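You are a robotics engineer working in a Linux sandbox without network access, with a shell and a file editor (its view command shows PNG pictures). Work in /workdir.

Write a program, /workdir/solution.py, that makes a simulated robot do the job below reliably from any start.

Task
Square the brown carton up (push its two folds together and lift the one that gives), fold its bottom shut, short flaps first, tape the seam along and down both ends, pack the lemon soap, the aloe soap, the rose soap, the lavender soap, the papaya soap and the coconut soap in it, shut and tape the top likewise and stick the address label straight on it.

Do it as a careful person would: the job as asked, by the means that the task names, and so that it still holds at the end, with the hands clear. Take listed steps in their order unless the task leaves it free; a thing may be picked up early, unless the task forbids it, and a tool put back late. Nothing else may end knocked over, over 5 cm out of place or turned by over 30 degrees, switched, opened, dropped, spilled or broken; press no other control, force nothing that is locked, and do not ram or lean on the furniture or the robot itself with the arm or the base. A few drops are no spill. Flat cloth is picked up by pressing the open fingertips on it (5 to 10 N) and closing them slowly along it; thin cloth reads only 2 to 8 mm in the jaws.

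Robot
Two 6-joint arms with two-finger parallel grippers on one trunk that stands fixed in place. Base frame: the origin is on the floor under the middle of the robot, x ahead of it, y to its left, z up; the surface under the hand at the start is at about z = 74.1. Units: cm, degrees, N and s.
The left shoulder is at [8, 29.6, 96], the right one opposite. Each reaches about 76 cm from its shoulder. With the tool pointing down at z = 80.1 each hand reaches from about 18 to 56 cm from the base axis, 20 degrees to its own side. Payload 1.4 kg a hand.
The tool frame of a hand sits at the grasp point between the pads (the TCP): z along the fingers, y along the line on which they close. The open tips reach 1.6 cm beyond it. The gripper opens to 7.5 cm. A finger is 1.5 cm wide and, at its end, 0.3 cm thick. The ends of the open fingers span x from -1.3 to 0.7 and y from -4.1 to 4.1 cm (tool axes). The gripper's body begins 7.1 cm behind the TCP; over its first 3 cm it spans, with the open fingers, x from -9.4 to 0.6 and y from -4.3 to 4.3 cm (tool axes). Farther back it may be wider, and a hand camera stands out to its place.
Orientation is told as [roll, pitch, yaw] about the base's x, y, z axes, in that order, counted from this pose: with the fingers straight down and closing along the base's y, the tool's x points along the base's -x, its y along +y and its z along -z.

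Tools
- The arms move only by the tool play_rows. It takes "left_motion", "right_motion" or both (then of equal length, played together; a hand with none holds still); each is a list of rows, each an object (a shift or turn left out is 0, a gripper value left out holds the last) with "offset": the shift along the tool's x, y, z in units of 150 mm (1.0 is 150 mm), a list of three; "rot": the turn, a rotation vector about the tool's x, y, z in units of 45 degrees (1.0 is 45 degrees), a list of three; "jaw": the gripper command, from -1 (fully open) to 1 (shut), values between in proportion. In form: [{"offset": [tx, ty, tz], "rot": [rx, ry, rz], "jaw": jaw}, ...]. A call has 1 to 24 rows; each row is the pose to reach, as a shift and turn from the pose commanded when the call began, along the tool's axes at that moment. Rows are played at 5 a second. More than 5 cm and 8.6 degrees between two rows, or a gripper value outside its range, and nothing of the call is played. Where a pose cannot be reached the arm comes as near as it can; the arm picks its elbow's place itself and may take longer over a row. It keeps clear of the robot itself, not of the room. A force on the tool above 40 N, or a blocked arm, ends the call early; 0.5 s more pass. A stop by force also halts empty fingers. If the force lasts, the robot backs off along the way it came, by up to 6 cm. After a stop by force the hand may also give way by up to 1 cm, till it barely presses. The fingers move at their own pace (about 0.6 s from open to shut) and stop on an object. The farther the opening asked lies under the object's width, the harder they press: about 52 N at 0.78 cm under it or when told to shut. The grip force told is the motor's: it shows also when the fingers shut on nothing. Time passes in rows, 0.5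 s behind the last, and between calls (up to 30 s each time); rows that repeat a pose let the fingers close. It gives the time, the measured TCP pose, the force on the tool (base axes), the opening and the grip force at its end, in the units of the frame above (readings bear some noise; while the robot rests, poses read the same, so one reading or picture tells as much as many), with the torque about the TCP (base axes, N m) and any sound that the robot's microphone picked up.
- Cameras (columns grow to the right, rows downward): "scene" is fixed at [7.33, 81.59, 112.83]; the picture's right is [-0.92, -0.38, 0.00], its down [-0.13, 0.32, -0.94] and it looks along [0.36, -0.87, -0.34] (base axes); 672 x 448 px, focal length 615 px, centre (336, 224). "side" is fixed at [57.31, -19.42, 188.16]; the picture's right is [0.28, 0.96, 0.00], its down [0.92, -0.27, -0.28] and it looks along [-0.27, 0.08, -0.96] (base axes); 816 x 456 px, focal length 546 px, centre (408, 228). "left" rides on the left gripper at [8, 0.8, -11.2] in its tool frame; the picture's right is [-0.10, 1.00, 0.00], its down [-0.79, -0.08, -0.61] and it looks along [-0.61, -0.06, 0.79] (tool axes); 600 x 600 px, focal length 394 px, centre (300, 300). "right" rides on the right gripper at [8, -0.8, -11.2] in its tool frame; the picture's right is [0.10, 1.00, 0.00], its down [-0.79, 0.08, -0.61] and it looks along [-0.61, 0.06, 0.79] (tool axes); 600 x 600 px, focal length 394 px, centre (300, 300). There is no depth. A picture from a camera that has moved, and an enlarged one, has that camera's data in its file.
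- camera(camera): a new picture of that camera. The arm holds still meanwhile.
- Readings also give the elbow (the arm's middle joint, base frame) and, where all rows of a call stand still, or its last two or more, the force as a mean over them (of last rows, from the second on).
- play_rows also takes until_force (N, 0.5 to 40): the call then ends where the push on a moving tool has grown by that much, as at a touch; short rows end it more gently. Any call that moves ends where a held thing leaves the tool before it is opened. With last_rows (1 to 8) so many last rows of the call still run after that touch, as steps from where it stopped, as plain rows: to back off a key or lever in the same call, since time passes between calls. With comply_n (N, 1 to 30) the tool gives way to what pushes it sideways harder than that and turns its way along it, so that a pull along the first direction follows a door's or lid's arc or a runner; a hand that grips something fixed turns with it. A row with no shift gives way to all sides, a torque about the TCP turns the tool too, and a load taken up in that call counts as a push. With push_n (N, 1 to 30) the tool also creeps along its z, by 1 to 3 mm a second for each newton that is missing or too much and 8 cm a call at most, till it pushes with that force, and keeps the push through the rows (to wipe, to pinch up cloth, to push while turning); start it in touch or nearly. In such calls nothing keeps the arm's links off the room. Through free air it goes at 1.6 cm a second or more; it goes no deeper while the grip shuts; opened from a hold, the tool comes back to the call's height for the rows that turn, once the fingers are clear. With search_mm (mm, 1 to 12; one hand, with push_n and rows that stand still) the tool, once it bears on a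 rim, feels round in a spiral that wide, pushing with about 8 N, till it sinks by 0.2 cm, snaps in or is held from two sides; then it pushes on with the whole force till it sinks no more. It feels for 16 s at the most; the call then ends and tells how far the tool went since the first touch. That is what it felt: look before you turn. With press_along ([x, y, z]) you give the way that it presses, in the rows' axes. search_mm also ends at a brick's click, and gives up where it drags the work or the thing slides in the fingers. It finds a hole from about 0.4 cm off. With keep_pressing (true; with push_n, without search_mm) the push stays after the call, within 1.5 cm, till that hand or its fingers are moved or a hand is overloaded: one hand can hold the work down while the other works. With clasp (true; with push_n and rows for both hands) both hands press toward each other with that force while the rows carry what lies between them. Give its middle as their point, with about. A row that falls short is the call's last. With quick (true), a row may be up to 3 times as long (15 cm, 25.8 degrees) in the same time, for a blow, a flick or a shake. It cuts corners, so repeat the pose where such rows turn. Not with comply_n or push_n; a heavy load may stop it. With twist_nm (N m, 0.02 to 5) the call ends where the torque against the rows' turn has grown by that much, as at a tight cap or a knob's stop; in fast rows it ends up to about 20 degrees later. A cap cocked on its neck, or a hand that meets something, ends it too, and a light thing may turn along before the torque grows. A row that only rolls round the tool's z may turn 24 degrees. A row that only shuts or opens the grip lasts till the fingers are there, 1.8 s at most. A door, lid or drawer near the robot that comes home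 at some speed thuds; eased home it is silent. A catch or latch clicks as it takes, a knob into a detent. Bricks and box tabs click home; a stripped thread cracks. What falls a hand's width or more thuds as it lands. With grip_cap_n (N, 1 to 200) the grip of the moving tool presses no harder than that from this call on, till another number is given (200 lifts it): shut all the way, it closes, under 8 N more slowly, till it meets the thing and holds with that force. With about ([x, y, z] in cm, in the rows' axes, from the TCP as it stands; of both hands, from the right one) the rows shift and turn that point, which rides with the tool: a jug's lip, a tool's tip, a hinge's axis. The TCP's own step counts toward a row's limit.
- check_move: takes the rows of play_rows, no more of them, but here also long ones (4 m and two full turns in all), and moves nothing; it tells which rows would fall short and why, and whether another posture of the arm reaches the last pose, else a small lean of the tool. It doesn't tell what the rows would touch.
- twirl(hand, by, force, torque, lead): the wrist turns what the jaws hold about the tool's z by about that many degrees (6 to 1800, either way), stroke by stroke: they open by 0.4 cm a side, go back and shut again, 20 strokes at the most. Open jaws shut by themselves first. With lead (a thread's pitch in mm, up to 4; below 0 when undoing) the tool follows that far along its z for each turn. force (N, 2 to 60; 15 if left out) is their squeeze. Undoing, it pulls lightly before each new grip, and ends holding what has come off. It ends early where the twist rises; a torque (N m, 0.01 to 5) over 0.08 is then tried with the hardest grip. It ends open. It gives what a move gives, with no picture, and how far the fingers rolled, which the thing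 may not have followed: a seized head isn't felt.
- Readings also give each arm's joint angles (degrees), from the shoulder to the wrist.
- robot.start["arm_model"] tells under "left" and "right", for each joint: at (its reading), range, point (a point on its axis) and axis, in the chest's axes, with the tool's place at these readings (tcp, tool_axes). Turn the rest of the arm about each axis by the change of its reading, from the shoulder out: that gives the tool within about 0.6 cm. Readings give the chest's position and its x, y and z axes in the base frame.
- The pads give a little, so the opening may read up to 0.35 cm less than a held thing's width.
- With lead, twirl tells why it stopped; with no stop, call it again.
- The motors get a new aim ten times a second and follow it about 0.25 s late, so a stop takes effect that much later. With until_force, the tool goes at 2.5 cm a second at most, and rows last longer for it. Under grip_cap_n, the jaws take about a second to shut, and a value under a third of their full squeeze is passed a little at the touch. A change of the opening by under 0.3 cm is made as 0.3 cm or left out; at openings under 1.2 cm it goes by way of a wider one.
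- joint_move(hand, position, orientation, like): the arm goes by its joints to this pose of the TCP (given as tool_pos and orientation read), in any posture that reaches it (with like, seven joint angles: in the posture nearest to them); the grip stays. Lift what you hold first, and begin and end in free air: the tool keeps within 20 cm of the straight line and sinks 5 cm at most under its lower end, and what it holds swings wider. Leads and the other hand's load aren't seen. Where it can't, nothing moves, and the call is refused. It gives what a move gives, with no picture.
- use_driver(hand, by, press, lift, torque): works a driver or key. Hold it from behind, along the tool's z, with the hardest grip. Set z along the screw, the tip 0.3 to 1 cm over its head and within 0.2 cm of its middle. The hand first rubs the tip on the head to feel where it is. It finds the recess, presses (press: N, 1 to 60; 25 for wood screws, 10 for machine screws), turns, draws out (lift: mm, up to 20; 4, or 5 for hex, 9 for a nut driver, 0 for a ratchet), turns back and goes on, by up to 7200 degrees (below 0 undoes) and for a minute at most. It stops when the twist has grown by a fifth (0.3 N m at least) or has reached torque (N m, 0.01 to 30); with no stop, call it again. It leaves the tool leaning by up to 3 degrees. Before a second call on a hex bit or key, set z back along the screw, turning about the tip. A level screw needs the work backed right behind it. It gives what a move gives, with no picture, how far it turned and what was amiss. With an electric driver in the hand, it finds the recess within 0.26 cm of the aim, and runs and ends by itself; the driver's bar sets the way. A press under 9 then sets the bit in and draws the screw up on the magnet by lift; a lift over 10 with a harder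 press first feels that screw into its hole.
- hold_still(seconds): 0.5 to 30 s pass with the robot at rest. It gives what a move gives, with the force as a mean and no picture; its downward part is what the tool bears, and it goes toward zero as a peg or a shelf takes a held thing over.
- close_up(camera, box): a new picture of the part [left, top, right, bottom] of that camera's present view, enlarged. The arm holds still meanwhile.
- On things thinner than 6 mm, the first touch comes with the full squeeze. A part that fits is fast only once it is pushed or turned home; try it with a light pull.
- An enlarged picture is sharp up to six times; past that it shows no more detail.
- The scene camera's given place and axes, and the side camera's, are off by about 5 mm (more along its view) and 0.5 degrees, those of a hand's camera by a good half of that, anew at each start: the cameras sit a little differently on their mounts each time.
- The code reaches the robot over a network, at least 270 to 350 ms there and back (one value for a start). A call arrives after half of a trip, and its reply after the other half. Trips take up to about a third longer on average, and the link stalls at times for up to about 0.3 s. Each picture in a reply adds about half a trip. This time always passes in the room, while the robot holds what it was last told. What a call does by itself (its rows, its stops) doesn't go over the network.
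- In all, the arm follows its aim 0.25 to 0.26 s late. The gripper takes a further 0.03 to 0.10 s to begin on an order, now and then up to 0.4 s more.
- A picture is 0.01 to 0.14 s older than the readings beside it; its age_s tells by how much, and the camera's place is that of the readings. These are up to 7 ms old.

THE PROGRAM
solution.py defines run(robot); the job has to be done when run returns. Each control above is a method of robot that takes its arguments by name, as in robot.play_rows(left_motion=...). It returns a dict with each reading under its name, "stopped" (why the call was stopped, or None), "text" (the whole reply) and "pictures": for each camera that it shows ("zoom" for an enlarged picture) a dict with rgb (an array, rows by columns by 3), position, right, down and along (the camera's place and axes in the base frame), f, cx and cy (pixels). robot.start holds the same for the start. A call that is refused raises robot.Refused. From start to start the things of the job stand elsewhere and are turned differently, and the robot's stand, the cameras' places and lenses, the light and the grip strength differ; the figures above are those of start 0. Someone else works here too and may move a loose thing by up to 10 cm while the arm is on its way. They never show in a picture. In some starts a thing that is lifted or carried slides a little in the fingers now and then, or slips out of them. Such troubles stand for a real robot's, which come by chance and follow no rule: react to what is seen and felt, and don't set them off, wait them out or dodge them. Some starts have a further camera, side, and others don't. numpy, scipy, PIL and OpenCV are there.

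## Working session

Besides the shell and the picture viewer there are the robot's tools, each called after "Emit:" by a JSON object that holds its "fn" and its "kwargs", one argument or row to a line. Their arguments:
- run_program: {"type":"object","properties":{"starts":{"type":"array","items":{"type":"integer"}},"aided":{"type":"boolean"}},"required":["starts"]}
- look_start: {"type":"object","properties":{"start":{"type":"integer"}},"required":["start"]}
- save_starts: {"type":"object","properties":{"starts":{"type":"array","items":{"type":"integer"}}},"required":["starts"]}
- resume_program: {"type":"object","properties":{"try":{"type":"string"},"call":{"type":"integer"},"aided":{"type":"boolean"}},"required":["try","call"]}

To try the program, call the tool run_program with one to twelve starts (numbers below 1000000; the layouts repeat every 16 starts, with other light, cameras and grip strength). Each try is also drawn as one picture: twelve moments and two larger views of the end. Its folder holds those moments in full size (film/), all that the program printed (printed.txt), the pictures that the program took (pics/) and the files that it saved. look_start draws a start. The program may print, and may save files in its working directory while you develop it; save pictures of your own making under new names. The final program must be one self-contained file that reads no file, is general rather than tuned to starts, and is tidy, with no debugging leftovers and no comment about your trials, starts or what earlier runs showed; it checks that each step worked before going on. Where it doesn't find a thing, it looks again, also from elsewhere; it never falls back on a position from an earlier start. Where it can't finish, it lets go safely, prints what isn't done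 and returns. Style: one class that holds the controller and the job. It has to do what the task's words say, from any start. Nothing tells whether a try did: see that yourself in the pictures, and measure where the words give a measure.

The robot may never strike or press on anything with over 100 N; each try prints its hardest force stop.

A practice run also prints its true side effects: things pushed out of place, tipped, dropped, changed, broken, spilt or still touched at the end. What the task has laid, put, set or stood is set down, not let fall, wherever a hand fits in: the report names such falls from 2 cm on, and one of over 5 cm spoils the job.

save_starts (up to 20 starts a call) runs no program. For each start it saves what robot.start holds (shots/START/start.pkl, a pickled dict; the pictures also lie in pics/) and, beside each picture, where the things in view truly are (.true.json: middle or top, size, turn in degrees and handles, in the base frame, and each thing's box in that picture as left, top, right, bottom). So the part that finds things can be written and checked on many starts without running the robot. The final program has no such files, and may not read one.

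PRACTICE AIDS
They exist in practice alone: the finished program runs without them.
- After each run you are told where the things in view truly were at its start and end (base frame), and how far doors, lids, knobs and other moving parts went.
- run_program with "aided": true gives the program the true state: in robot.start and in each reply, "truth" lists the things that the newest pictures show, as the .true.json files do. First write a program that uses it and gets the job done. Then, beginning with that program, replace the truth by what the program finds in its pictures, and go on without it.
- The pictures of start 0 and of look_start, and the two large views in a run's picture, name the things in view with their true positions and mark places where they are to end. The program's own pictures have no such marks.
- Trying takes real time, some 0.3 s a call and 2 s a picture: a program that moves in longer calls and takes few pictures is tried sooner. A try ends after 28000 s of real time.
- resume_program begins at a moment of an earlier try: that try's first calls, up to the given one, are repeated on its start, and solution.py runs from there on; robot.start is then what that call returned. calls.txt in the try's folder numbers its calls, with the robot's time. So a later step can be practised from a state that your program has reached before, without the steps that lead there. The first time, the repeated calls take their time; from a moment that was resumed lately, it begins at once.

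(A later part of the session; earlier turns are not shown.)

```bash
cd /workdir && ls && cat solution.py && cat dev/exp.py
```

```text
build.py
dev
last.sh
mont.py
pics
runs
shots
solution.py
src
start0
tmp
import sys; sys.path.insert(0,'/workdir/dev'); sys.dont_write_bytecode=True
def run(robot):
    import exp, shutil, traceback
    shutil.copy('/workdir/dev/exp.py','exp_copy.py')
    exp.run(robot)
from hook import *
def run(robot):
    s=Dev(robot,('031_start9',27))
    s.fresh=pickle.load(open('/workdir/runs/031_start9/st/27.pkl','rb'))['fresh']
    s.carton,s.shear,s.flaps=s.true_carton(); s.log(s.describe(s.carton,s.shear,s.flaps))
    s.carton=s.carton@wall_frame(BACK,s.shear)@inverse(wall_frame(BACK,86)); s.shear=86
    s.crease_short_flap('right',BOTTOM,LEFT)
    if s.dry: s.flaps[0,1]=85
    s.crease_short_flap('right',BOTTOM,RIGHT,hold=20)
    s.shot('scene')
```

```bash
cd /workdir && cat src/a_geometry.py src/b_arm.py src/c_things.py
```

```text
"""Squares a carton up, tapes its bottom, packs six soaps, tapes its top and labels it.

Units are cm, degrees and N. Poses are 4 x 4 matrices in the base frame. The geometry
functions also take stacks of values, so that many candidate motions are rated at once.
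"""
import cv2
import numpy as np
from scipy.optimize import least_squares
from scipy.spatial.transform import Rotation

X, Y, Z = np.eye(3)


# Geometry

def vec(*values):
    return np.stack(np.broadcast_arrays(*values), -1).astype(float)


def norm(vectors):
    return np.linalg.norm(vectors, axis=-1)


def unit(vectors):
    return vectors / np.maximum(norm(vectors), 1e-12)[..., None]


def sind(angle):
    return np.sin(np.radians(angle))


def cosd(angle):
    return np.cos(np.radians(angle))


def atan2d(y, x):
    return np.degrees(np.arctan2(y, x))


def wrap(angle, period=360.0):
    return (angle + period / 2) % period - period / 2


def mix(a, b, share):
    return a + (b - a) * np.clip(share, 0, 1)


def from_rotvec(degrees):
    degrees = np.asarray(degrees, float)
    return Rotation.from_rotvec(np.radians(degrees).reshape(-1, 3)).as_matrix().reshape(degrees.shape + (3,))


def rotvec(matrix):
    turns = Rotation.from_matrix(matrix[..., :3, :3].reshape(-1, 3, 3)).as_rotvec()
    return np.degrees(turns).reshape(matrix.shape[:-2] + (3,))


def pose(position=(0, 0, 0), axes=np.eye(3)):
    position = np.asarray(position, float)
    matrix = np.zeros(np.broadcast_shapes(position.shape[:-1], axes.shape[:-2]) + (4, 4))
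    matrix[..., :3, :3], matrix[..., :3, 3], matrix[..., 3, 3] = axes[..., :3, :3], position, 1
    return matrix


def shift(x=0, y=0, z=0):
    return pose(vec(x, y, z))


def turn(x=0, y=0, z=0):
    """A turn by this rotation vector."""
    return pose(axes=from_rotvec(vec(x, y, z)))


def place(matrix):
    return matrix[..., :3, 3]


def heading(matrix, axis=0):
    return atan2d(matrix[..., 1, axis], matrix[..., 0, axis])


def inverse(matrix):
    return np.linalg.inv(matrix)


def apply(matrix, points):
    return (matrix[..., :3, :3] @ np.asarray(points, float)[..., None])[..., 0] + place(matrix)


def blend(a, b, share):
    axes = a[:3, :3] @ from_rotvec(share * rotvec(inverse(a) @ b))
    return pose(place(a) + share * (place(b) - place(a)), axes)


def apart(a, b):
    """Distance and angle between two poses."""
    return norm(place(a) - place(b)), norm(rotvec(inverse(a) @ b))


def block(frame, xs, ys, zs):
    """A cuboid between these bounds of a frame, as its middle's pose and its half sizes."""
    bounds = np.array([xs, ys, zs], float)
    return frame @ pose(bounds.mean(1)), np.ptp(bounds, axis=1) / 2


def block_gaps(points, blocks):
    """Signed distance of each point of some point sets from the nearest block."""
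    points = np.swapaxes(points, -1, -2).astype(np.float32)
    gaps = np.full(points.shape[:-2] + points.shape[-1:], 99, np.float32)
    for middle, half in blocks:
        back = inverse(middle).astype(np.float32)
        over = np.abs(back[..., :3, :3] @ points + back[..., :3, 3:]) - half[:, None].astype(np.float32)
        gaps = np.minimum(gaps, np.sqrt((np.maximum(over, 0) ** 2).sum(-2)) + np.minimum(over.max(-2), 0))
    return gaps


def search(cost, bounds, count=160, rounds=7):
    """Cross-entropy search. The cost takes one column of values for each pair of bounds."""
    random = np.random.default_rng(0)
    low, high = np.array(bounds, float).T
    trials = random.uniform(low, high, (2 * count, len(low)))
    trials[0] = (low + high) / 2
    for _ in range(rounds):
        costs = cost(*trials.T[:, :, None])
        elite = trials[np.argsort(costs)[:count // 10]]
        spread = elite.std(0) + (high - low) / 100
        trials = np.clip(random.normal(elite[random.integers(4, size=count)], 0.7 * spread), low, high)
        trials[:4] = elite[:4]
    return elite[0], costs.min()
# The arms

SIDE = {"left": 1.0, "right": -1.0}
OTHER = {"left": "right", "right": "left"}
DOWNWARD = turn(y=180)
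JOINT_RANGE = np.array([[-148, 173], [-88, 118], [2, 175], [-88, 88], [2, 178], [-118, 118]], float)
JOINT_STIFFNESS = vec(80, 80, 80, 10, 10, 10)
UPPER_ARM, FOREARM, FOREARM_BEND, WRIST_LINK = 26.4, 25.22, 13.76, 7.4
KNUCKLE = vec(-4.4, 0, -16.63)
TIP = vec(-0.3, 0, 1.6)
WIDE_OPEN = 7.5
NO_BALLS = np.zeros((0, 4))
FINGER_BALLS = np.array([
    [0.1, 0.2, 1.1, 0.5], [-1, 0.2, 1.1, 0.5], [0, 0.4, -0.5, 0.6], [-2.2, 0.4, -0.5, 0.6],
    [-0.2, 0.7, -2.1, 0.8], [-3.3, 0.7, -2.1, 0.8], [-0.4, 0.9, -3.8, 1], [-2.8, 0.9, -3.8, 1],
    [-5.1, 0.9, -3.8, 1], [-0.7, 1.2, -5.8, 1.3], [-4.2, 1.2, -5.8, 1.3], [-7.8, 1.2, -5.8, 1.3]])
PALM_BALLS = np.array(
    [[x, y, -8.8, 2.1] for x in (-1.1, -4.4, -7.7) for y in (-2.6, 2.6)]
    + [[-1.1, 0, -8.8, 2], [-7.7, 0, -10, 2.3], [-4.4, 0, -12.5, 3.2], [-4.4, 0, -16.6, 3.4]]
    + [[x, 0, -12.8, 0.9] for x in (1, 3.5, 6)] + [[8.7, 0, -12, 1.8]])


def arm_joints(hand, tool):
    """Joint angles for a tool pose, and the degrees left to the nearest stop."""
    side = SIDE[hand]
    x, y, z = np.moveaxis(apply(tool, KNUCKLE) - vec(6, 30 * side, 96), -1, 0)
    local = turn(z=-atan2d(y, x)) @ tool @ DOWNWARD
    pitch = atan2d(local[..., 0, 2], local[..., 2, 2])
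    roll = -np.degrees(np.arcsin(np.clip(local[..., 1, 2], -1, 1)))
    spin = atan2d(local[..., 1, 0], local[..., 1, 1])
    out, up = np.hypot(x, y) - 2 + WRIST_LINK * sind(pitch), z + WRIST_LINK * cosd(pitch)
    stretch = (out**2 + up**2 - UPPER_ARM**2 - FOREARM**2) / (2 * UPPER_ARM * FOREARM)
    bend = np.degrees(np.arccos(np.clip(stretch, -1, 1)))
    q2 = atan2d(out, up) - atan2d(FOREARM * sind(bend), UPPER_ARM + FOREARM * cosd(bend))
    q3 = bend + FOREARM_BEND
    joints = vec(-side * atan2d(y, x), q2, q3, wrap(pitch + 180 - q2 - q3), 90 + side * roll, side * spin)
    return joints, np.minimum(joint_margin(joints), (0.985 - stretch) * 150)


def joint_margin(joints):
    return np.minimum(joints - JOINT_RANGE[:, 0], JOINT_RANGE[:, 1] - joints).min(-1)


def arm_chain(hand, joints):
    """The tool pose, and points along the upper arm, the forearm and the wrist."""
    side = SIDE[hand]
    q1, q2, q3, q4, q5, q6 = np.moveaxis(joints, -1, 0)

    def along(angle):
        return vec(sind(angle) * cosd(q1), -side * sind(angle) * sind(q1), cosd(angle))

    shoulder = vec(6, 30 * side, 96) + 2 * along(90)
    wrist = shoulder + UPPER_ARM * along(q2) + FOREARM * along(q2 + q3 - FOREARM_BEND)
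    knuckle = wrist + WRIST_LINK * along(q2 + q3 + q4)
    axes = turn(z=-side * q1) @ turn(y=q2 + q3 + q4 - 180) @ turn(x=side * (q5 - 90)) @ turn(z=side * q6)
    links = [shoulder + length * along(q2) for length in (13, 20, 26)]
    links += [wrist - length * along(q2 + q3) for length in (0, 4, 8, 12, 16, 21)]
    links.append(knuckle + 6 * along(q2 + q3 + q4 - 90))
    return pose(knuckle, axes @ DOWNWARD) @ pose(-KNUCKLE), np.stack(links, -2)


def arm_balls(hand, joints, opening, load=NO_BALLS):
    """Centres and radii of balls that cover an arm, with their distances from the fingertips."""
    tool, links = arm_chain(hand, joints)
    finger = FINGER_BALLS + vec(0, opening / 2, 0, 0)
    balls = np.r_[finger, finger * vec(1, -1, 1, 1), PALM_BALLS, load]
    centres = balls[:, :3] @ np.swapaxes(tool[..., :3, :3], -1, -2) + place(tool)[..., None, :]
    count = links.shape[-2]
    return (np.concatenate([centres, links], -2), np.r_[balls[:, 3], [3.8] * count],
            np.r_[np.abs(balls[:, 2] - TIP[2]), [20] * count])


def pressing(hand, tool, force, point=TIP):
    """The command under which the soft arm, held at this pose, exerts a force at a point of the tool."""
    joints = arm_joints(hand, tool)[0]
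    here = apply(arm_chain(hand, joints)[0], point)
    nudged = apply(arm_chain(hand, joints[..., None, :] + 0.01 * np.eye(6))[0], point)
    levers = (nudged - here[..., None, :]) / 100 / np.radians(0.01)
    torques = (levers * np.asarray(force, float)[..., None, :]).sum(-1)
    return arm_chain(hand, joints + np.degrees(torques / JOINT_STIFFNESS))[0]


def fingertip(point, lean_x, lean_y, yaw):
    """The tool pose with the fingertips at a point, pointing down and leaning toward +x and +y."""
    return pose(point, turn(lean_y, -lean_x) @ turn(z=yaw) @ DOWNWARD) @ pose(-TIP)
# The things. The carton's frame lies in its middle: x along the long walls, z toward the top.

LENGTH, WIDTH, HALF_HEIGHT, FLAP, BOARD = 22.0, 16.0, 5.1, 8.0, 0.36
FRONT, LEFT, BACK, RIGHT = range(4)
BOTTOM, TOP = range(2)
ROBOT_BLOCKS = [block(pose(), (-10, 14), (-42, 42), (84.5, 89.5)), block(pose(), (-2.5, 2.5), (-2.5, 2.5), (89, 200))]


def wall_frame(wall, shear=90):
    """A frame in the middle of a wall's inner face: x along it, y into the carton."""
    x, y, yaw = ((WIDTH / 2 * cosd(shear), -WIDTH / 2 * sind(shear), 0), (LENGTH / 2, 0, 180 - shear))[wall % 2]
    return turn(z=180 * (wall // 2)) @ shift(x, y) @ turn(z=yaw)


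def flap_frame(wall, end, angle, shear=90):
    """A frame on a flap's crease: x along it, y toward the flap's inner side, z to its free edge."""
    crease = HALF_HEIGHT - BOARD * (wall % 2)
    return wall_frame(wall, shear) @ turn(y=180 * (end == BOTTOM)) @ shift(z=crease) @ turn(x=-angle)


def half_span(wall):
    return (LENGTH, WIDTH)[wall % 2] / 2


def carton_blocks(carton, shear, flaps):
    """The walls by their number, and the flaps by end and wall."""
    blocks = {}
    for wall in range(4):
        half = half_span(wall)
        blocks[wall] = block(carton @ wall_frame(wall, shear), (-half, half), (-BOARD, 0), (-HALF_HEIGHT, HALF_HEIGHT))
        for end in (BOTTOM, TOP):
            frame = carton @ flap_frame(wall, end, flaps[end][wall], shear)
            blocks[end, wall] = block(frame, (BOARD - half, half - BOARD), (-BOARD, 0), (0, FLAP))
    return blocks
```

```bash
cd /workdir && cat src/e_control.py src/h_flaps.py dev/hook.py dev/dry.py build.py last.sh
```

```text
class Packer:
    """The controller and the job."""

    def __init__(self, robot):
        self.robot = robot
        self.at, self.force, self.width = {}, {}, {}
        self.read(robot.start)
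        self.aim = dict(self.at)
        self.opening = {hand: WIDE_OPEN for hand in SIDE}
        self.load = {hand: NO_BALLS for hand in SIDE}
        self.table = None
        self.carton, self.shear, self.flaps = None, 2.0, np.zeros((2, 4))
        self.furniture = {}

    # Talking to the robot

    def call(self, name, **arguments):
        reply = getattr(self.robot, name)(**arguments)
        self.read(reply)
        return reply

    def read(self, reply):
        for hand in SIDE:
            if hand + "_tool_pos" in reply:
                axes = Rotation.from_euler("xyz", reply[hand + "_orientation"], degrees=True).as_matrix()
                self.at[hand] = pose(reply[hand + "_tool_pos"], axes) @ DOWNWARD
                self.force[hand] = np.array(reply.get(hand + "_mean force", reply[hand + "_ft_force"]))
                self.width[hand] = reply[hand + "_gripper_width"]

    def play(self, paths, **options):
        """Plays one pose a row for each hand. Tells whether they got to the end."""
        for hand, path in paths.items():
            if arm_joints(hand, np.array(path))[1].min() < 0:
                raise RuntimeError(f"the {hand} arm can't reach that far")
        for first in range(0, max(map(len, paths.values())), 24):
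            parts = {hand: np.array(path[first:first + 24]) for hand, path in paths.items()}
            motions = {}
            for hand, part in parts.items():
                steps = inverse(self.aim[hand]) @ part
                jaw = 1 - 2 * self.opening[hand] / WIDE_OPEN
                motions[hand + "_motion"] = [{"offset": offset.tolist(), "rot": rot.tolist(), "jaw": float(jaw)}
                                             for offset, rot in zip(place(steps) / 15, rotvec(steps) / 45)]
            reply = self.call("play_rows", **motions, **options)
            if reply["stopped"] or "out of reach" in reply["text"]:
                self.aim.update({hand: self.at[hand] for hand in paths})
                return False
            self.aim.update({hand: part[-1] for hand, part in parts.items()})
        return True

    def move(self, ways, step=2.5, bend=6.0, rest=0, **options):
        """Goes in straight lines through the poses given for each hand, by so many cm and degrees a row."""
        ways = {hand: [self.aim[hand], *np.reshape(way, (-1, 4, 4))] for hand, way in ways.items()}
        paths = {hand: [] for hand in ways}
        for leg in range(max(map(len, ways.values())) - 1):
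            ends = {hand: (way + [way[-1]] * (leg + 1))[leg:leg + 2] for hand, way in ways.items()}
            rows = max(1, int(np.ceil(np.max([np.divide(apart(*pair), (step, bend)) for pair in ends.values()]))))
            for hand, pair in ends.items():
                paths[hand] += [blend(*pair, (row + 1) / rows) for row in range(rows)]
        return self.play({hand: path + path[-1:] * rest for hand, path in paths.items()}, **options)

    def grip(self, hand, opening):
        self.opening[hand] = opening
        self.play({hand: [self.aim[hand]] * 5})
        return self.width[hand]

    def wait(self, seconds):
        self.call("hold_still", seconds=seconds)

    # Keeping clear

    def room(self, *but):
        """The blocks of all that stands about, besides the carton and the table."""
        return ROBOT_BLOCKS + [part for name, parts in self.furniture.items() if name not in but for part in parts]

    def panels(self, *but):
        return [part for name, part in carton_blocks(self.carton, self.shear, self.flaps).items() if name not in but]

    def top(self):
        return block(pose(), (0, 150), (-150, 150), (self.table - 30, self.table))

    def balls(self, hand, tool=None):
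        joints = arm_joints(hand, self.at[hand] if tool is None else tool)[0]
        return arm_balls(hand, joints, self.opening[hand], self.load[hand])

    def risk(self, hand, tools, blocks, touched=(), other=None, clear=2.0):
        """How near each of some ways comes to joint stops, to blocks and to the other arm.

        The fingertips may meet the touched blocks. The other hand stays, unless its way is given.
        """
        margin = arm_joints(hand, tools)[1]
        centres, radii, depths = self.balls(hand, tools)
        lack = np.maximum(clear + radii - block_gaps(centres, blocks),
                          np.minimum(clear, depths / 3 - 1.2) + radii - block_gaps(centres, touched))
        theirs, their_radii, _ = self.balls(OTHER[hand], other)
        squares = ((centres**2).sum(-1)[..., None] + (theirs**2).sum(-1)[..., None, :]
                   - 2 * centres @ np.swapaxes(theirs, -1, -2))
        between = (np.sqrt(np.abs(squares).astype(np.float32)) - their_radii.astype(np.float32)).min(-1)
        lack = np.maximum(np.maximum(lack, clear + 1 + radii - between), 0)
        short = np.maximum(12 - margin, 0)
        return (lack.max(-1)**2 + (lack**2).sum(-1) / 8 + (short / 5)**2 + 50 * (margin < 2)).sum(-1)

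    def travel(self, hand, goal, opening=None, blocks=None):
        """Takes a hand through free air to a pose, round whatever is in the way."""
        blocks = self.room() + self.panels() + [self.top()] if blocks is None else blocks
        self.opening[hand] = self.opening[hand] if opening is None else opening
        start, end = arm_joints(hand, np.array([self.aim[hand], goal]))[0]

        def way(detour, count):
            share = np.linspace(0, 1, count)[:, None]
            joints = (mix(start, end, share) + np.sin(np.pi * share) * vec(*detour[:6])
                      + np.sin(2 * np.pi * share) * vec(*detour[6:]))
            low, high = np.minimum(start, end), np.maximum(start, end)
            limits = np.minimum(JOINT_RANGE[:, 0] + [4, 4, 30, 4, 8, 4], low), np.maximum(JOINT_RANGE[:, 1] - 8, high)
            return arm_chain(hand, np.clip(joints, *limits))[0]

        def cost(*detour):
            tools = way(detour, 22)
            length = norm(np.diff(place(tools), axis=-2)).sum(-1)
            return self.risk(hand, tools[:, 1:-1], blocks, clear=3) * (length + 10) / 50 + norm(vec(*detour))[:, 0] / 15

        detour = np.zeros(12)
        if cost(*detour[:, None, None])[0] > 1.5:
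            detour = search(cost, [(-size, size) for size in (30, 40, 40, 45, 30, 30, 15, 20, 20, 20, 15, 15)], 80, 9)[0]
        tools = way(detour, 300)
        length, angle = apart(tools[:-1], tools[1:])
        rows = np.cumsum(np.maximum(length / 3.6, angle / 7.2))
        ends = np.searchsorted(rows, np.linspace(0, rows[-1], int(rows[-1]) + 2)[1:-1])
        if not self.play({hand: [*tools[ends + 1], goal]}):
            raise RuntimeError(f"the {hand} hand was stopped on its way")
    # Flaps

    def standing(self):
        """A level frame on the table under the standing carton, with x along the seam and away from the robot."""
        return pose((*place(self.carton)[:2], self.table), turn(z=wrap(heading(self.carton) + 30, 180) - 30))

    def flap_point(self, end, wall, angle, along, out=6.0):
        """Where a fingertip rests on the outside of a flap that is bent in by this angle."""
        return apply(self.carton @ flap_frame(wall, end, angle, self.shear), vec(along, -0.7, out))

    def plan_fold(self, hand, end, wall, last, alongs):
        """The way on which a closed hand comes down beside a flap and bends it in to an angle."""
        first = self.flaps[end, wall]
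        angles = np.r_[first - 25, np.linspace(first - 25, last, int((last - first) / 12) + 3)]
        flaps = self.flaps.tolist()
        flaps[end][wall] = np.maximum(angles, first)
        panels = carton_blocks(self.carton, self.shear, flaps)
        touched = [panels.pop((end, wall)), panels.pop(wall)]
        reach = place(self.carton) - vec(6, 30 * SIDE[hand], 0)
        share = (angles - first) / (last - first)

        def way(along, x0, y0, yaw0, x1, y1, yaw1):
            points = self.flap_point(end, wall, angles, along)
            points[..., 0, 2] += 4
            return fingertip(points, mix(x0, x1, share), mix(y0, y1, share),
                             atan2d(reach[1], reach[0]) + mix(yaw0, yaw1, share))

        def cost(along, *leans):
            change = norm(vec(*leans[:3]) - vec(*leans[3:]))[:, 0]
            return self.risk(hand, way(along, *leans), self.room() + list(panels.values()), touched) + change / 30

        values, risk = search(cost, [alongs] + [(-50, 50), (-50, 50), (-100, 100)] * 2)
        self.log('fold', wall, values, round(risk, 1))
        return way(*values)

    def crease_short_flap(self, hand, end, wall, last=150, hold=10):
        self.opening[hand] = 0
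        way = self.plan_fold(hand, end, wall, last, (-2, 2))
        self.travel(hand, way[0])
        self.move({hand: way}, step=1.5)
        self.shot('side', tag='bent')
        self.wait(hold)
        self.move({hand: way[:-9:-1]})
        self.move({hand: shift(z=6) @ way[-8]})
        self.shot('side', tag='free', take=True)
"""dev subclass: logging, truth, resume"""
import os, sys, pickle, time, re, types
exec(open('/workdir/build.py').read())
from sol import *
import sol
np.set_printoptions(precision=1, suppress=True, linewidth=200, legacy='1.25')
WN=['front','left','back','right']
class Dev(Packer):
    def __init__(s, robot, resume=None):
        s.n=0; s.truth={}; s.fresh={}; s.logf=open('log.txt','w'); s.dry=getattr(robot,'start').get('dry',False); s.cpu=time.process_time()
        for d in ('st','im'): os.makedirs(d,exist_ok=True)
        super().__init__(robot)
        s.cams={c:{k:(v if k!='rgb' else v.shape) for k,v in p.items()} for c,p in robot.start.get('pictures',{}).items()}
        if resume:
            d=pickle.load(open(f'/workdir/runs/{resume[0]}/st/{resume[1]}.pkl','rb'))
            if 'cmd' in d: d=dict(aim=d['cmd'],table=d['mem']['zt'],cams=d['mem']['cams'],truth=d['truth'],at=d['at'],width=d['width'],opening={h:(w if w>.5 else 0) for h,w in d['width'].items()})
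            s.__dict__.update(d); s.n=resume[1]
            s.opening={h:min(w,7.5) for h,w in s.opening.items()}
            if not s.dry: s.read(robot.start)
    def log(s,*a):
        print(*a,file=sys.stdout if s.dry else s.logf,flush=True)
    def read(s,r):
        super().read(r)
        if r.get('truth'):
            s.fresh={t['name']:t for t in r['truth']}; s.truth.update(s.fresh)
    def save(s):
        pickle.dump({k:v for k,v in s.__dict__.items() if k not in('robot','logf','dry','cpu','last')},open(f'st/{s.n}.pkl','wb'))
    def where(s):
        f=sys._getframe(2); o=[]
        while f and len(o)<2:
            if f.f_code.co_name not in('call','play','move','<module>','<listcomp>','<dictcomp>'): o.append(f'{f.f_code.co_name}')
            f=f.f_back
        return '<'.join(o)
    def call(s,name,**kw):
        s.save(); r=super().call(name,**kw); s.n+=1; s.last=r
        if name not in('play_rows','camera','close_up'): s.log(f'#{s.n}',name,s.extra(r))
        return r
    def extra(s,r):
        return ' '.join(l for l in r['text'].split('\n') if not l.startswith(('left_','right_','chest','clock','left joints','right joints','stops so')))[:150]
    def play(s,paths,**kw):
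        for h,p in paths.items():
            q,m=arm_joints(h,np.array(p))
            if m.min()<2: s.log('  !! margin',h,round(m.min(),1),q[m.argmin()])
        ok=super().play(paths,**kw); r=s.last
        if s.dry: s.at=dict(s.aim)
        o=f"#{s.n} t{r.get('clock',0):.0f} {s.where()}"
        for h in paths:
            o+=f" |{h[0].upper()} {place(s.at[h])}"+(f" q{arm_joints(h,s.at[h])[0].round()}" if s.dry else f" e{place(s.at[h])-place(s.aim[h])} F{s.force[h].round().astype(int)} w{s.width[h]:.1f}")
        s.log(re.sub(r'\[ +','[',re.sub(r' +',' ',o)),s.extra(r)); s.save()
        return ok
    def true_carton(s,guess=None):
        """(pose, shear, flaps) fitted to the newest truth"""
        T=s.fresh; flaps=s.flaps.copy(); shear=s.shear; P={}
        for n,t in T.items():
            w=n.split()
            if n=='brown carton': P[FRONT]=t['centre']
            elif n.endswith(' wall'): P[WN.index(w[2])]=t['centre']; shear=180-t['now'] if w[2]=='back' else t['now']
            elif n.endswith(' flap'): k=(int(w[3]=='top'),WN.index(w[2])); P[k]=t['centre']; flaps[k]=t['now']
        M=carton_blocks(pose(),shear,flaps)
        if len(P)<3: return s.carton,shear,flaps
        a=np.array([place(M[k][0]) for k in P]); b=np.array(list(P.values()))
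        R=Rotation.align_vectors(b-b.mean(0),a-a.mean(0))[0].as_matrix()
        return pose(b.mean(0)-R@a.mean(0),R),shear,flaps
    def describe(s,C,shear,flaps,known=None):
        f=lambda e:' '.join(f'{flaps[e][w]:.0f}' if known is None or f"brown carton {WN[w]} {('bottom','top')[e]} flap" in known else '?' for w in range(4))
        return f"C{place(C)} u{heading(C):.0f} z{C[2,:3]*57.3} sh{shear:.0f} bot[{f(0)}] top[{f(1)}]"
    def keep(s,p,cam,tag):
        name=f'im/{s.n:03d}_{cam}_{tag}'
        cv2.imwrite(name+'.png',p['rgb'][:,:,::-1])
        pickle.dump(dict(cam={k:v for k,v in p.items() if k!='rgb' and np.size(v)<100},truth=s.fresh,at=dict(s.at),width=dict(s.width),carton=s.true_carton() if s.fresh else None),open(name+'.pkl','wb'))
    def shot(s,cam,at=None,radius=20,tag='',take=False):
        if s.dry: s.n+=1; return
        if cam in SIDE or radius is None: p=s.call('camera',camera=cam)['pictures'][cam]
        else:
            at=place(s.carton)+3*Z if at is None else at
            c=s.cams[cam]; d=np.asarray(at)-c['position']; z=d@c['along']
            u=c['cx']+c['f']*(d@c['right'])/z; v=c['cy']+c['f']*(d@c['down'])/z
            H,W=c['rgb'][:2]; h=min(c['f']*radius/z,H/2); w=h*W/H
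            u=np.clip(u,w,W-w); v=np.clip(v,h,H-h)
            p=s.call('close_up',camera=cam,box=[int(u-w),int(v-h),int(u+w),int(v+h)])['pictures']['zoom']
        s.keep(p,cam,tag)
        if s.fresh:
            st=s.true_carton(); g=s.fresh.get('red tape gun')
            if take: s.carton,s.shear,s.flaps=st
            s.log(f'#{s.n} shot {cam} {tag}:',s.describe(*st,s.fresh) if st[0] is not None else '',f"G{g['centre']} y{g['yaw']} t{g['tilt']}" if g and g['tilt']>1 else '',*[f"{n}{t['centre']}{t.get('size','')}" for n,t in s.fresh.items() if 'tape' in n and 'gun' not in n])
        s.save(); return p
"""dry.py START : run exp.py against a fake robot (commands are reached exactly); prints the log"""
import sys, os, json, glob, pickle, time, numpy as np
sys.path.insert(0,'/workdir/dev'); sys.dont_write_bytecode=True
os.makedirs('/workdir/tmp/dry',exist_ok=True); os.chdir('/workdir/tmp/dry')
from hook import *
def start(i):
    i%=16
    st=pickle.load(open(f'/workdir/shots/{i}/start.pkl','rb')); T={}
    for f in glob.glob(f'/workdir/shots/{i}/pics/*.true.json'):
        for t in json.load(open(f))['things']: T[t['name']]=t
    l=T['address label']; yaw=l['yaw']+90
    T['red tape gun']=dict(name='red tape gun',yaw=yaw,tilt=0,centre=[0,0,0],handles=[apply(pose(l['centre'],turn(z=yaw)),(-11.2,12,-4.6)).tolist()])
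    st['truth']=list(T.values()); st['dry']=True
    class R:
        start=st
        def __getattr__(s,n): return lambda **k: dict(text='',stopped=None)
    return R()
if __name__=='__main__':
    import exp
    for a in sys.argv[1:]:
        t=time.time(); exp.run(start(int(a))); print('start',a,'took',round(time.time()-t,1))
"""build.py : concatenates src/*.py into dev/sol.py"""
import glob
parts=[open(f).read().rstrip('\n') for f in sorted(glob.glob('/workdir/src/[a-z]_*.py'))]
out=parts[0]
for p in parts[1:]: out+=('\n\n' if p.startswith('    ') else '\n\n\n')+p
open('/workdir/dev/sol.py','w').write(out+'\n')
#!/bin/bash
# last.sh COLS W [glob] : print logs of the newest run (all its starts), montage its shots into tmp/m.png
n=$(ls /workdir/runs | tail -1 | cut -d_ -f1)
for d in /workdir/runs/${n}_*; do echo $d; sed -E 's/ [a-z]+f=-?0(\.[0-9])?\b//g; s/ kw=[0-9.]+//' $d/log.txt | cut -c1-${CUT:-230} | grep -E "${G:-.}"; grep -A30 Traceback $d/printed.txt | tail -5; done
python3 /workdir/mont.py /workdir/tmp/m.png ${1:-3} ${2:-600} /workdir/runs/${n}_*/im/*${3}*.png
```

```bash
cd /workdir && cat dev/steps.py; cat dev/viz.py; ls runs | tail -5
```

```text
from base import *
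TIP=vec(-0.3,0,1.6)
def front(s):
    c=s.truth['brown carton']
    return pose((c['centre'][0],c['centre'][1],s.mem['zt']),rot(Z,c['yaw']+90))
def square(s,hold=7,shift=9):
    s.mem['zt']=s.truth['brown carton']['foot_top_z'][0]
    F=front(s)
    def tip(h,p,roll,f=(0,0,0)):
        A=rot(X,roll)@rot(Y,-10)@DOWNWARD
        return pressing(h,F@pose(vec(*p)-A@TIP,A),F[:3,:3]@vec(*f),TIP)
    mid=apply(F,(0,-8,6))
    s.move(left=[tip('left',(0,12.8,12),-20),tip('left',(0,12.8,2.5),-28)],right=[tip('right',(0,-28.6,12),-8),tip('right',(0,-28.6,2.5),-8)],jaw={'left':0,'right':0})
    s.move(left=tip('left',(0,12.8,-.3),-28,(0,0,-4)),right=tip('right',(0,-28.6,-.3),-8,(0,0,-3)),step=.5)
    s.move(left=[tip('left',(0,11.3,0),-28,(0,-f,-6)) for f in (4,24)],right=[tip('right',(0,-27.5,0),-8,(0,f,-2)) for f in (4,24)],step=.8,turn=3)
    s.move(right=[tip('right',(0,-27.3,3),r,(0,24,0)) for r in (-12,10,-8)],step=.8,turn=2.5)
    def at(t):
        I=lambda a,b: np.interp(t,a,b)
        sh=I([50,95],[0,shift]); f=I([15,35,50,90,115],[24,9,5,3.5,5])
        r=I([45,90],[16,13.5])
        return (tip('left',(0,I([20,60,115],[11.3,11.4,12.2])-sh,I([35,50],[0,1.2])),I([70,112],[-28,-52]),(0,-f,I([20,45],[-6,0]))),
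                tip('right',(0,-11.5-sh-r*cosd(t),r*sind(t)+I([60,120],[-.7,.6])),I([25,90],[-8,22]),(0,f,I([20,90,115],[0,0,-3]))))
    def arc(a,b,**k):
        l,r=zip(*[at(t) for t in np.linspace(a,b,int((b-a)/5)+2)]); s.move(left=l,right=r,**k)
    s.shot('scene',mid,18,'pop')
    arc(12,115,step=1.5); s.shot('scene',mid,18,'115')
    def over(t,f,down):
        return tip('right',(0,-11-shift-13.5*cosd(t)-.5*sind(t),0.4+13.5*sind(t)-.5*cosd(t)),22,(0,f,-down))
    s.move(right=over(117,3,7),step=1)
    s.move(left=[tip('left',(0,17-shift,3.5),-52),tip('left',(0,28-shift,13),-30)],step=3)
    s.move(right=[over(125,2.5,9),over(137,2,10)],step=1)
    s.wait(hold); s.shot('scene',mid,18,'held')
    s.move(right=[over(130,2,6),over(115,1,2),over(100,0,0),over(80,0,0)],step=1.5)
    s.shot('scene',mid,18,'free')
def tool_at(p,z,y):
    z=unit(z); y=unit(y-(y@z)*z)
    return pose(p,np.c_[np.cross(y,z),y,z])
def stand(s,B0,goal,az,slant=18,a=38):
    zt=s.mem['zt']
    G=tool_at((3,8.2,-10.8),vec(-sind(a),0,cosd(a)),Y)
    def held(B,bend): return B@turn_about((0,8,-5),X,bend)@G
    g=held(B0,slant)
    s.swing(left=shifted(g@pose((0,0,-6)),(0,0,6)),right=pose((30,-32,zt+22),tool_axes(0,10)),jaw={'left':7.5})
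    s.move(left=[shifted(g@pose((0,0,-6)),(0,0,-1.7)),shifted(g,(0,0,-1.7))],step=1.5)
    s.shot('scene',B0[:3,3],22,'at')
    s.move(left=g,step=.6,rest=3,jaw={'left':0})
    s.shot('scene',B0[:3,3],22,'grip')
    B1=pose((*goal,zt+13.1),rot(Z,az)@rot(Y,180))
    y0=atan2d(B0[1,0],B0[0,0]); y1=y0+wrap(az+180-y0)
    def at(t,k,clear):
        A=rot(Z,y0+k*(y1-y0)-90)@rot(Y,t)@np.c_[Y,Z,X]
        return pose((*(B0[:2,3]+min(1,t/50)*(B1[:2,3]-B0[:2,3])),zt+8.3*cosd(t)+13.1*sind(t)+clear),A)
    s.move(left=[held(at(t,(t/78)**2,min(1.5,t/10)),np.interp(t,[0,78],[slant,12])) for t in np.linspace(6,78,13)])
    s.shot('scene',B1[:3,3],22,'hang')
    s.move(left=[held(at(t,1,0),90-t) for t in (78,84,90)],step=.7,rest=1)
    s.shot('scene',B1[:3,3],22,'down')
    s.grip(left=4)
    s.move(left=shifted(s.cmd['left']@pose((0,0,-4)),(0,0,4)))
    s.shot('scene',B1[:3,3],22,'free')
def finger(h,S,p,lx,ly,yaw,f=None):
    """tip at p in frame S, fingers leaning lx toward +x and ly toward +y, hand yawed"""
    A=from_rotvec((ly,-lx,0))@rot(Z,yaw)@DOWNWARD
    T=S@pose(vec(*p)-A@TIP,A)
    return T if f is None else pressing(h,T,S[:3,:3]@vec(*f),TIP)
import cv2, pickle, numpy as np
from geom import *
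def load(name):
    d=pickle.load(open(name+'.pkl','rb')); c=d['cam']; c['rgb']=cv2.imread(name+'.png')[:,:,::-1].copy(); return c,d
def proj(c,P):
    d=np.asarray(P,float)-c['position']; z=d@c['along']
    return np.stack([c['cx']+c['f']*(d@c['right'])/z,c['cy']+c['f']*(d@c['down'])/z],-1)
def rect(c,o,u,v,ur,vr,k=25,grid=True):
    a=np.arange(ur[0],ur[1],1/k); b=np.arange(vr[1],vr[0],-1/k)
    P=np.asarray(o)+a[None,:,None]*u+b[:,None,None]*v
    m=(proj(c,P)-.5).astype(np.float32)
    im=cv2.remap(c['rgb'][:,:,::-1].copy(),m[...,0],m[...,1],cv2.INTER_CUBIC)
    if grid:
        ov=im.copy()
        for x in range(int(ur[0]),int(ur[1])+1):
            px=int((x-ur[0])*k); cv2.line(ov,(px,0),(px,9999),(255,255,0) if x%5==0 else (160,160,160),1)
            if x%5==0: cv2.putText(im,str(x),(px+2,12),0,.45,(0,255,255),1);cv2.putText(ov,str(x),(px+2,12),0,.45,(0,255,255),1)
        for y in range(int(vr[0]),int(vr[1])+1):
            py=int((vr[1]-y)*k); cv2.line(ov,(0,py),(9999,py),(255,255,0) if y%5==0 else (160,160,160),1)
            if y%5==0: cv2.putText(im,str(y),(2,py-2),0,.45,(0,255,255),1);cv2.putText(ov,str(y),(2,py-2),0,.45,(0,255,255),1)
        im=cv2.addWeighted(im,.65,ov,.35,0)
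    return im
029_start9
030_start9
031_start9
032_start9
033_start9
```

Emit:
{"fn": "resume_program", "kwargs": {
  "try": "031_start9",
  "call": 27,
  "aided": true
}}

```text
start 9: the program ran to its end; ended at 131 s after 15 calls; force stops 0; side effects: soap carton back bottom is still touched; picture: runs/034_start9/film.png
truly, at the start (base frame, cm): brown carton middle [39.3, -3.3, 74.2], turned -87.0 degrees; lemon soap middle [47.9, 20.5, 76.7], turned 42.0 degrees; brown carton inside top [34.9, -3.5, 82.4], turned -87.0 degrees; aloe soap middle [54.1, 26.2, 76.7], turned 42.0 degrees; rose soap middle [40.7, 28.4, 76.7], turned 42.0 degrees; lavender soap middle [46.9, 34.0, 76.7], turned 42.0 degrees; papaya soap middle [33.5, 36.3, 76.7], turned 42.0 degrees; coconut soap middle [39.7, 41.9, 76.7], turned 42.0 degrees; address label middle [46.0, -53.9, 82.6], turned -87.0 degrees; brown carton left bottom flap middle [30.4, -0.7, 74.9], turned to 0.0 degrees (shut 90.0, open 0.0); brown carton front bottom flap middle [30.2, -3.7, 74.2], turned to 0.0 degrees (shut 90.0, open 0.0); soap board middle [44.2, 30.8, 74.6], turned 42.0 degrees; brown carton left wall middle [39.2, -0.2, 74.9], turned to 2.0 degrees (shut 90.0, open 0.0); brown carton back bottom flap middle [31.1, -19.7, 75.2], turned to 0.0 degrees (shut 90.0, open 0.0); brown carton left top flap middle [47.9, 0.2, 74.9], turned to 0.0 degrees (shut 90.0, open 0.0); brown carton back wall middle [40.2, -19.2, 75.2], turned to 178.0 degrees (shut 90.0, open 0.0)
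truly, at the end (base frame, cm): brown carton middle [39.0, -12.3, 87.2], turned -32.0 degrees; brown carton inside top [43.3, -5.3, 91.6], turned -32.0 degrees; aloe soap middle [54.1, 26.2, 76.7], turned 42.0 degrees; lavender soap middle [46.9, 34.0, 76.7], turned 42.0 degrees; papaya soap middle [33.5, 36.3, 76.7], turned 42.0 degrees; coconut soap middle [39.7, 41.9, 76.7], turned 42.0 degrees; address label middle [46.0, -53.9, 82.6], turned -87.0 degrees; brown carton back bottom flap middle [48.4, 1.0, 96.3], turned to 0.9 degrees (shut 90.0, open 0.0); brown carton right bottom flap middle [52.3, -10.9, 95.8], turned to 16.1 degrees (shut 90.0, open 0.0); brown carton left bottom flap middle [34.3, 0.3, 95.9], turned to -0.0 degrees (shut 90.0, open 0.0); brown carton front bottom flap middle [39.0, -12.2, 96.3], turned to 0.3 degrees (shut 90.0, open 0.0); brown carton back wall middle [48.5, 1.1, 87.2], turned to 93.7 degrees (shut 90.0, open 0.0); brown carton left wall middle [34.3, 0.3, 87.2], turned to 86.3 degrees (shut 90.0, open 0.0); brown carton right wall middle [53.2, -11.5, 87.2], turned to 86.3 degrees (shut 90.0, open 0.0); brown carton back top flap middle [48.5, 1.1, 78.0], turned to -0.0 degrees (shut 90.0, open 0.0); brown carton left top flap middle [34.3, 0.3, 78.4], turned to -0.0 degrees (shut 90.0, open 0.0)
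truly, parts that move: brown carton left bottom flap turns from 90 (shut) to 0 (open) degrees: 0 at the start, 0 to 9.3 on the way, -0 at the end; brown carton front bottom flap turns from 90 (shut) to 0 (open) degrees: 0 at the start, 0 to 0.3 on the way, 0.3 at the end; brown carton left wall turns from 90 (shut) to 0 (open) degrees: 2 at the start, 2 to 101.9 on the way, 86.3 at the end; brown carton back bottom flap turns from 90 (shut) to 0 (open) degrees: 0 at the start, 0 to 2.4 on the way, 0.9 at the end; brown carton left top flap turns from 90 (shut) to 0 (open) degrees: 0 at the start, 0 to 0 on the way, -0 at the end; brown carton back wall turns from 90 (shut) to 0 (open) degrees: 178 at the start, 78.1 to 178 on the way, 93.7 at the end; brown carton right bottom flap turns from 90 (shut) to 0 (open) degrees: -0 at the start, -0 to 32.7 on the way, 16.1 at the end; brown carton right wall turns from 90 (shut) to 0 (open) degrees: 78.4 at the start, 78.4 to 101.9 on the way, 86.3 at the end
```

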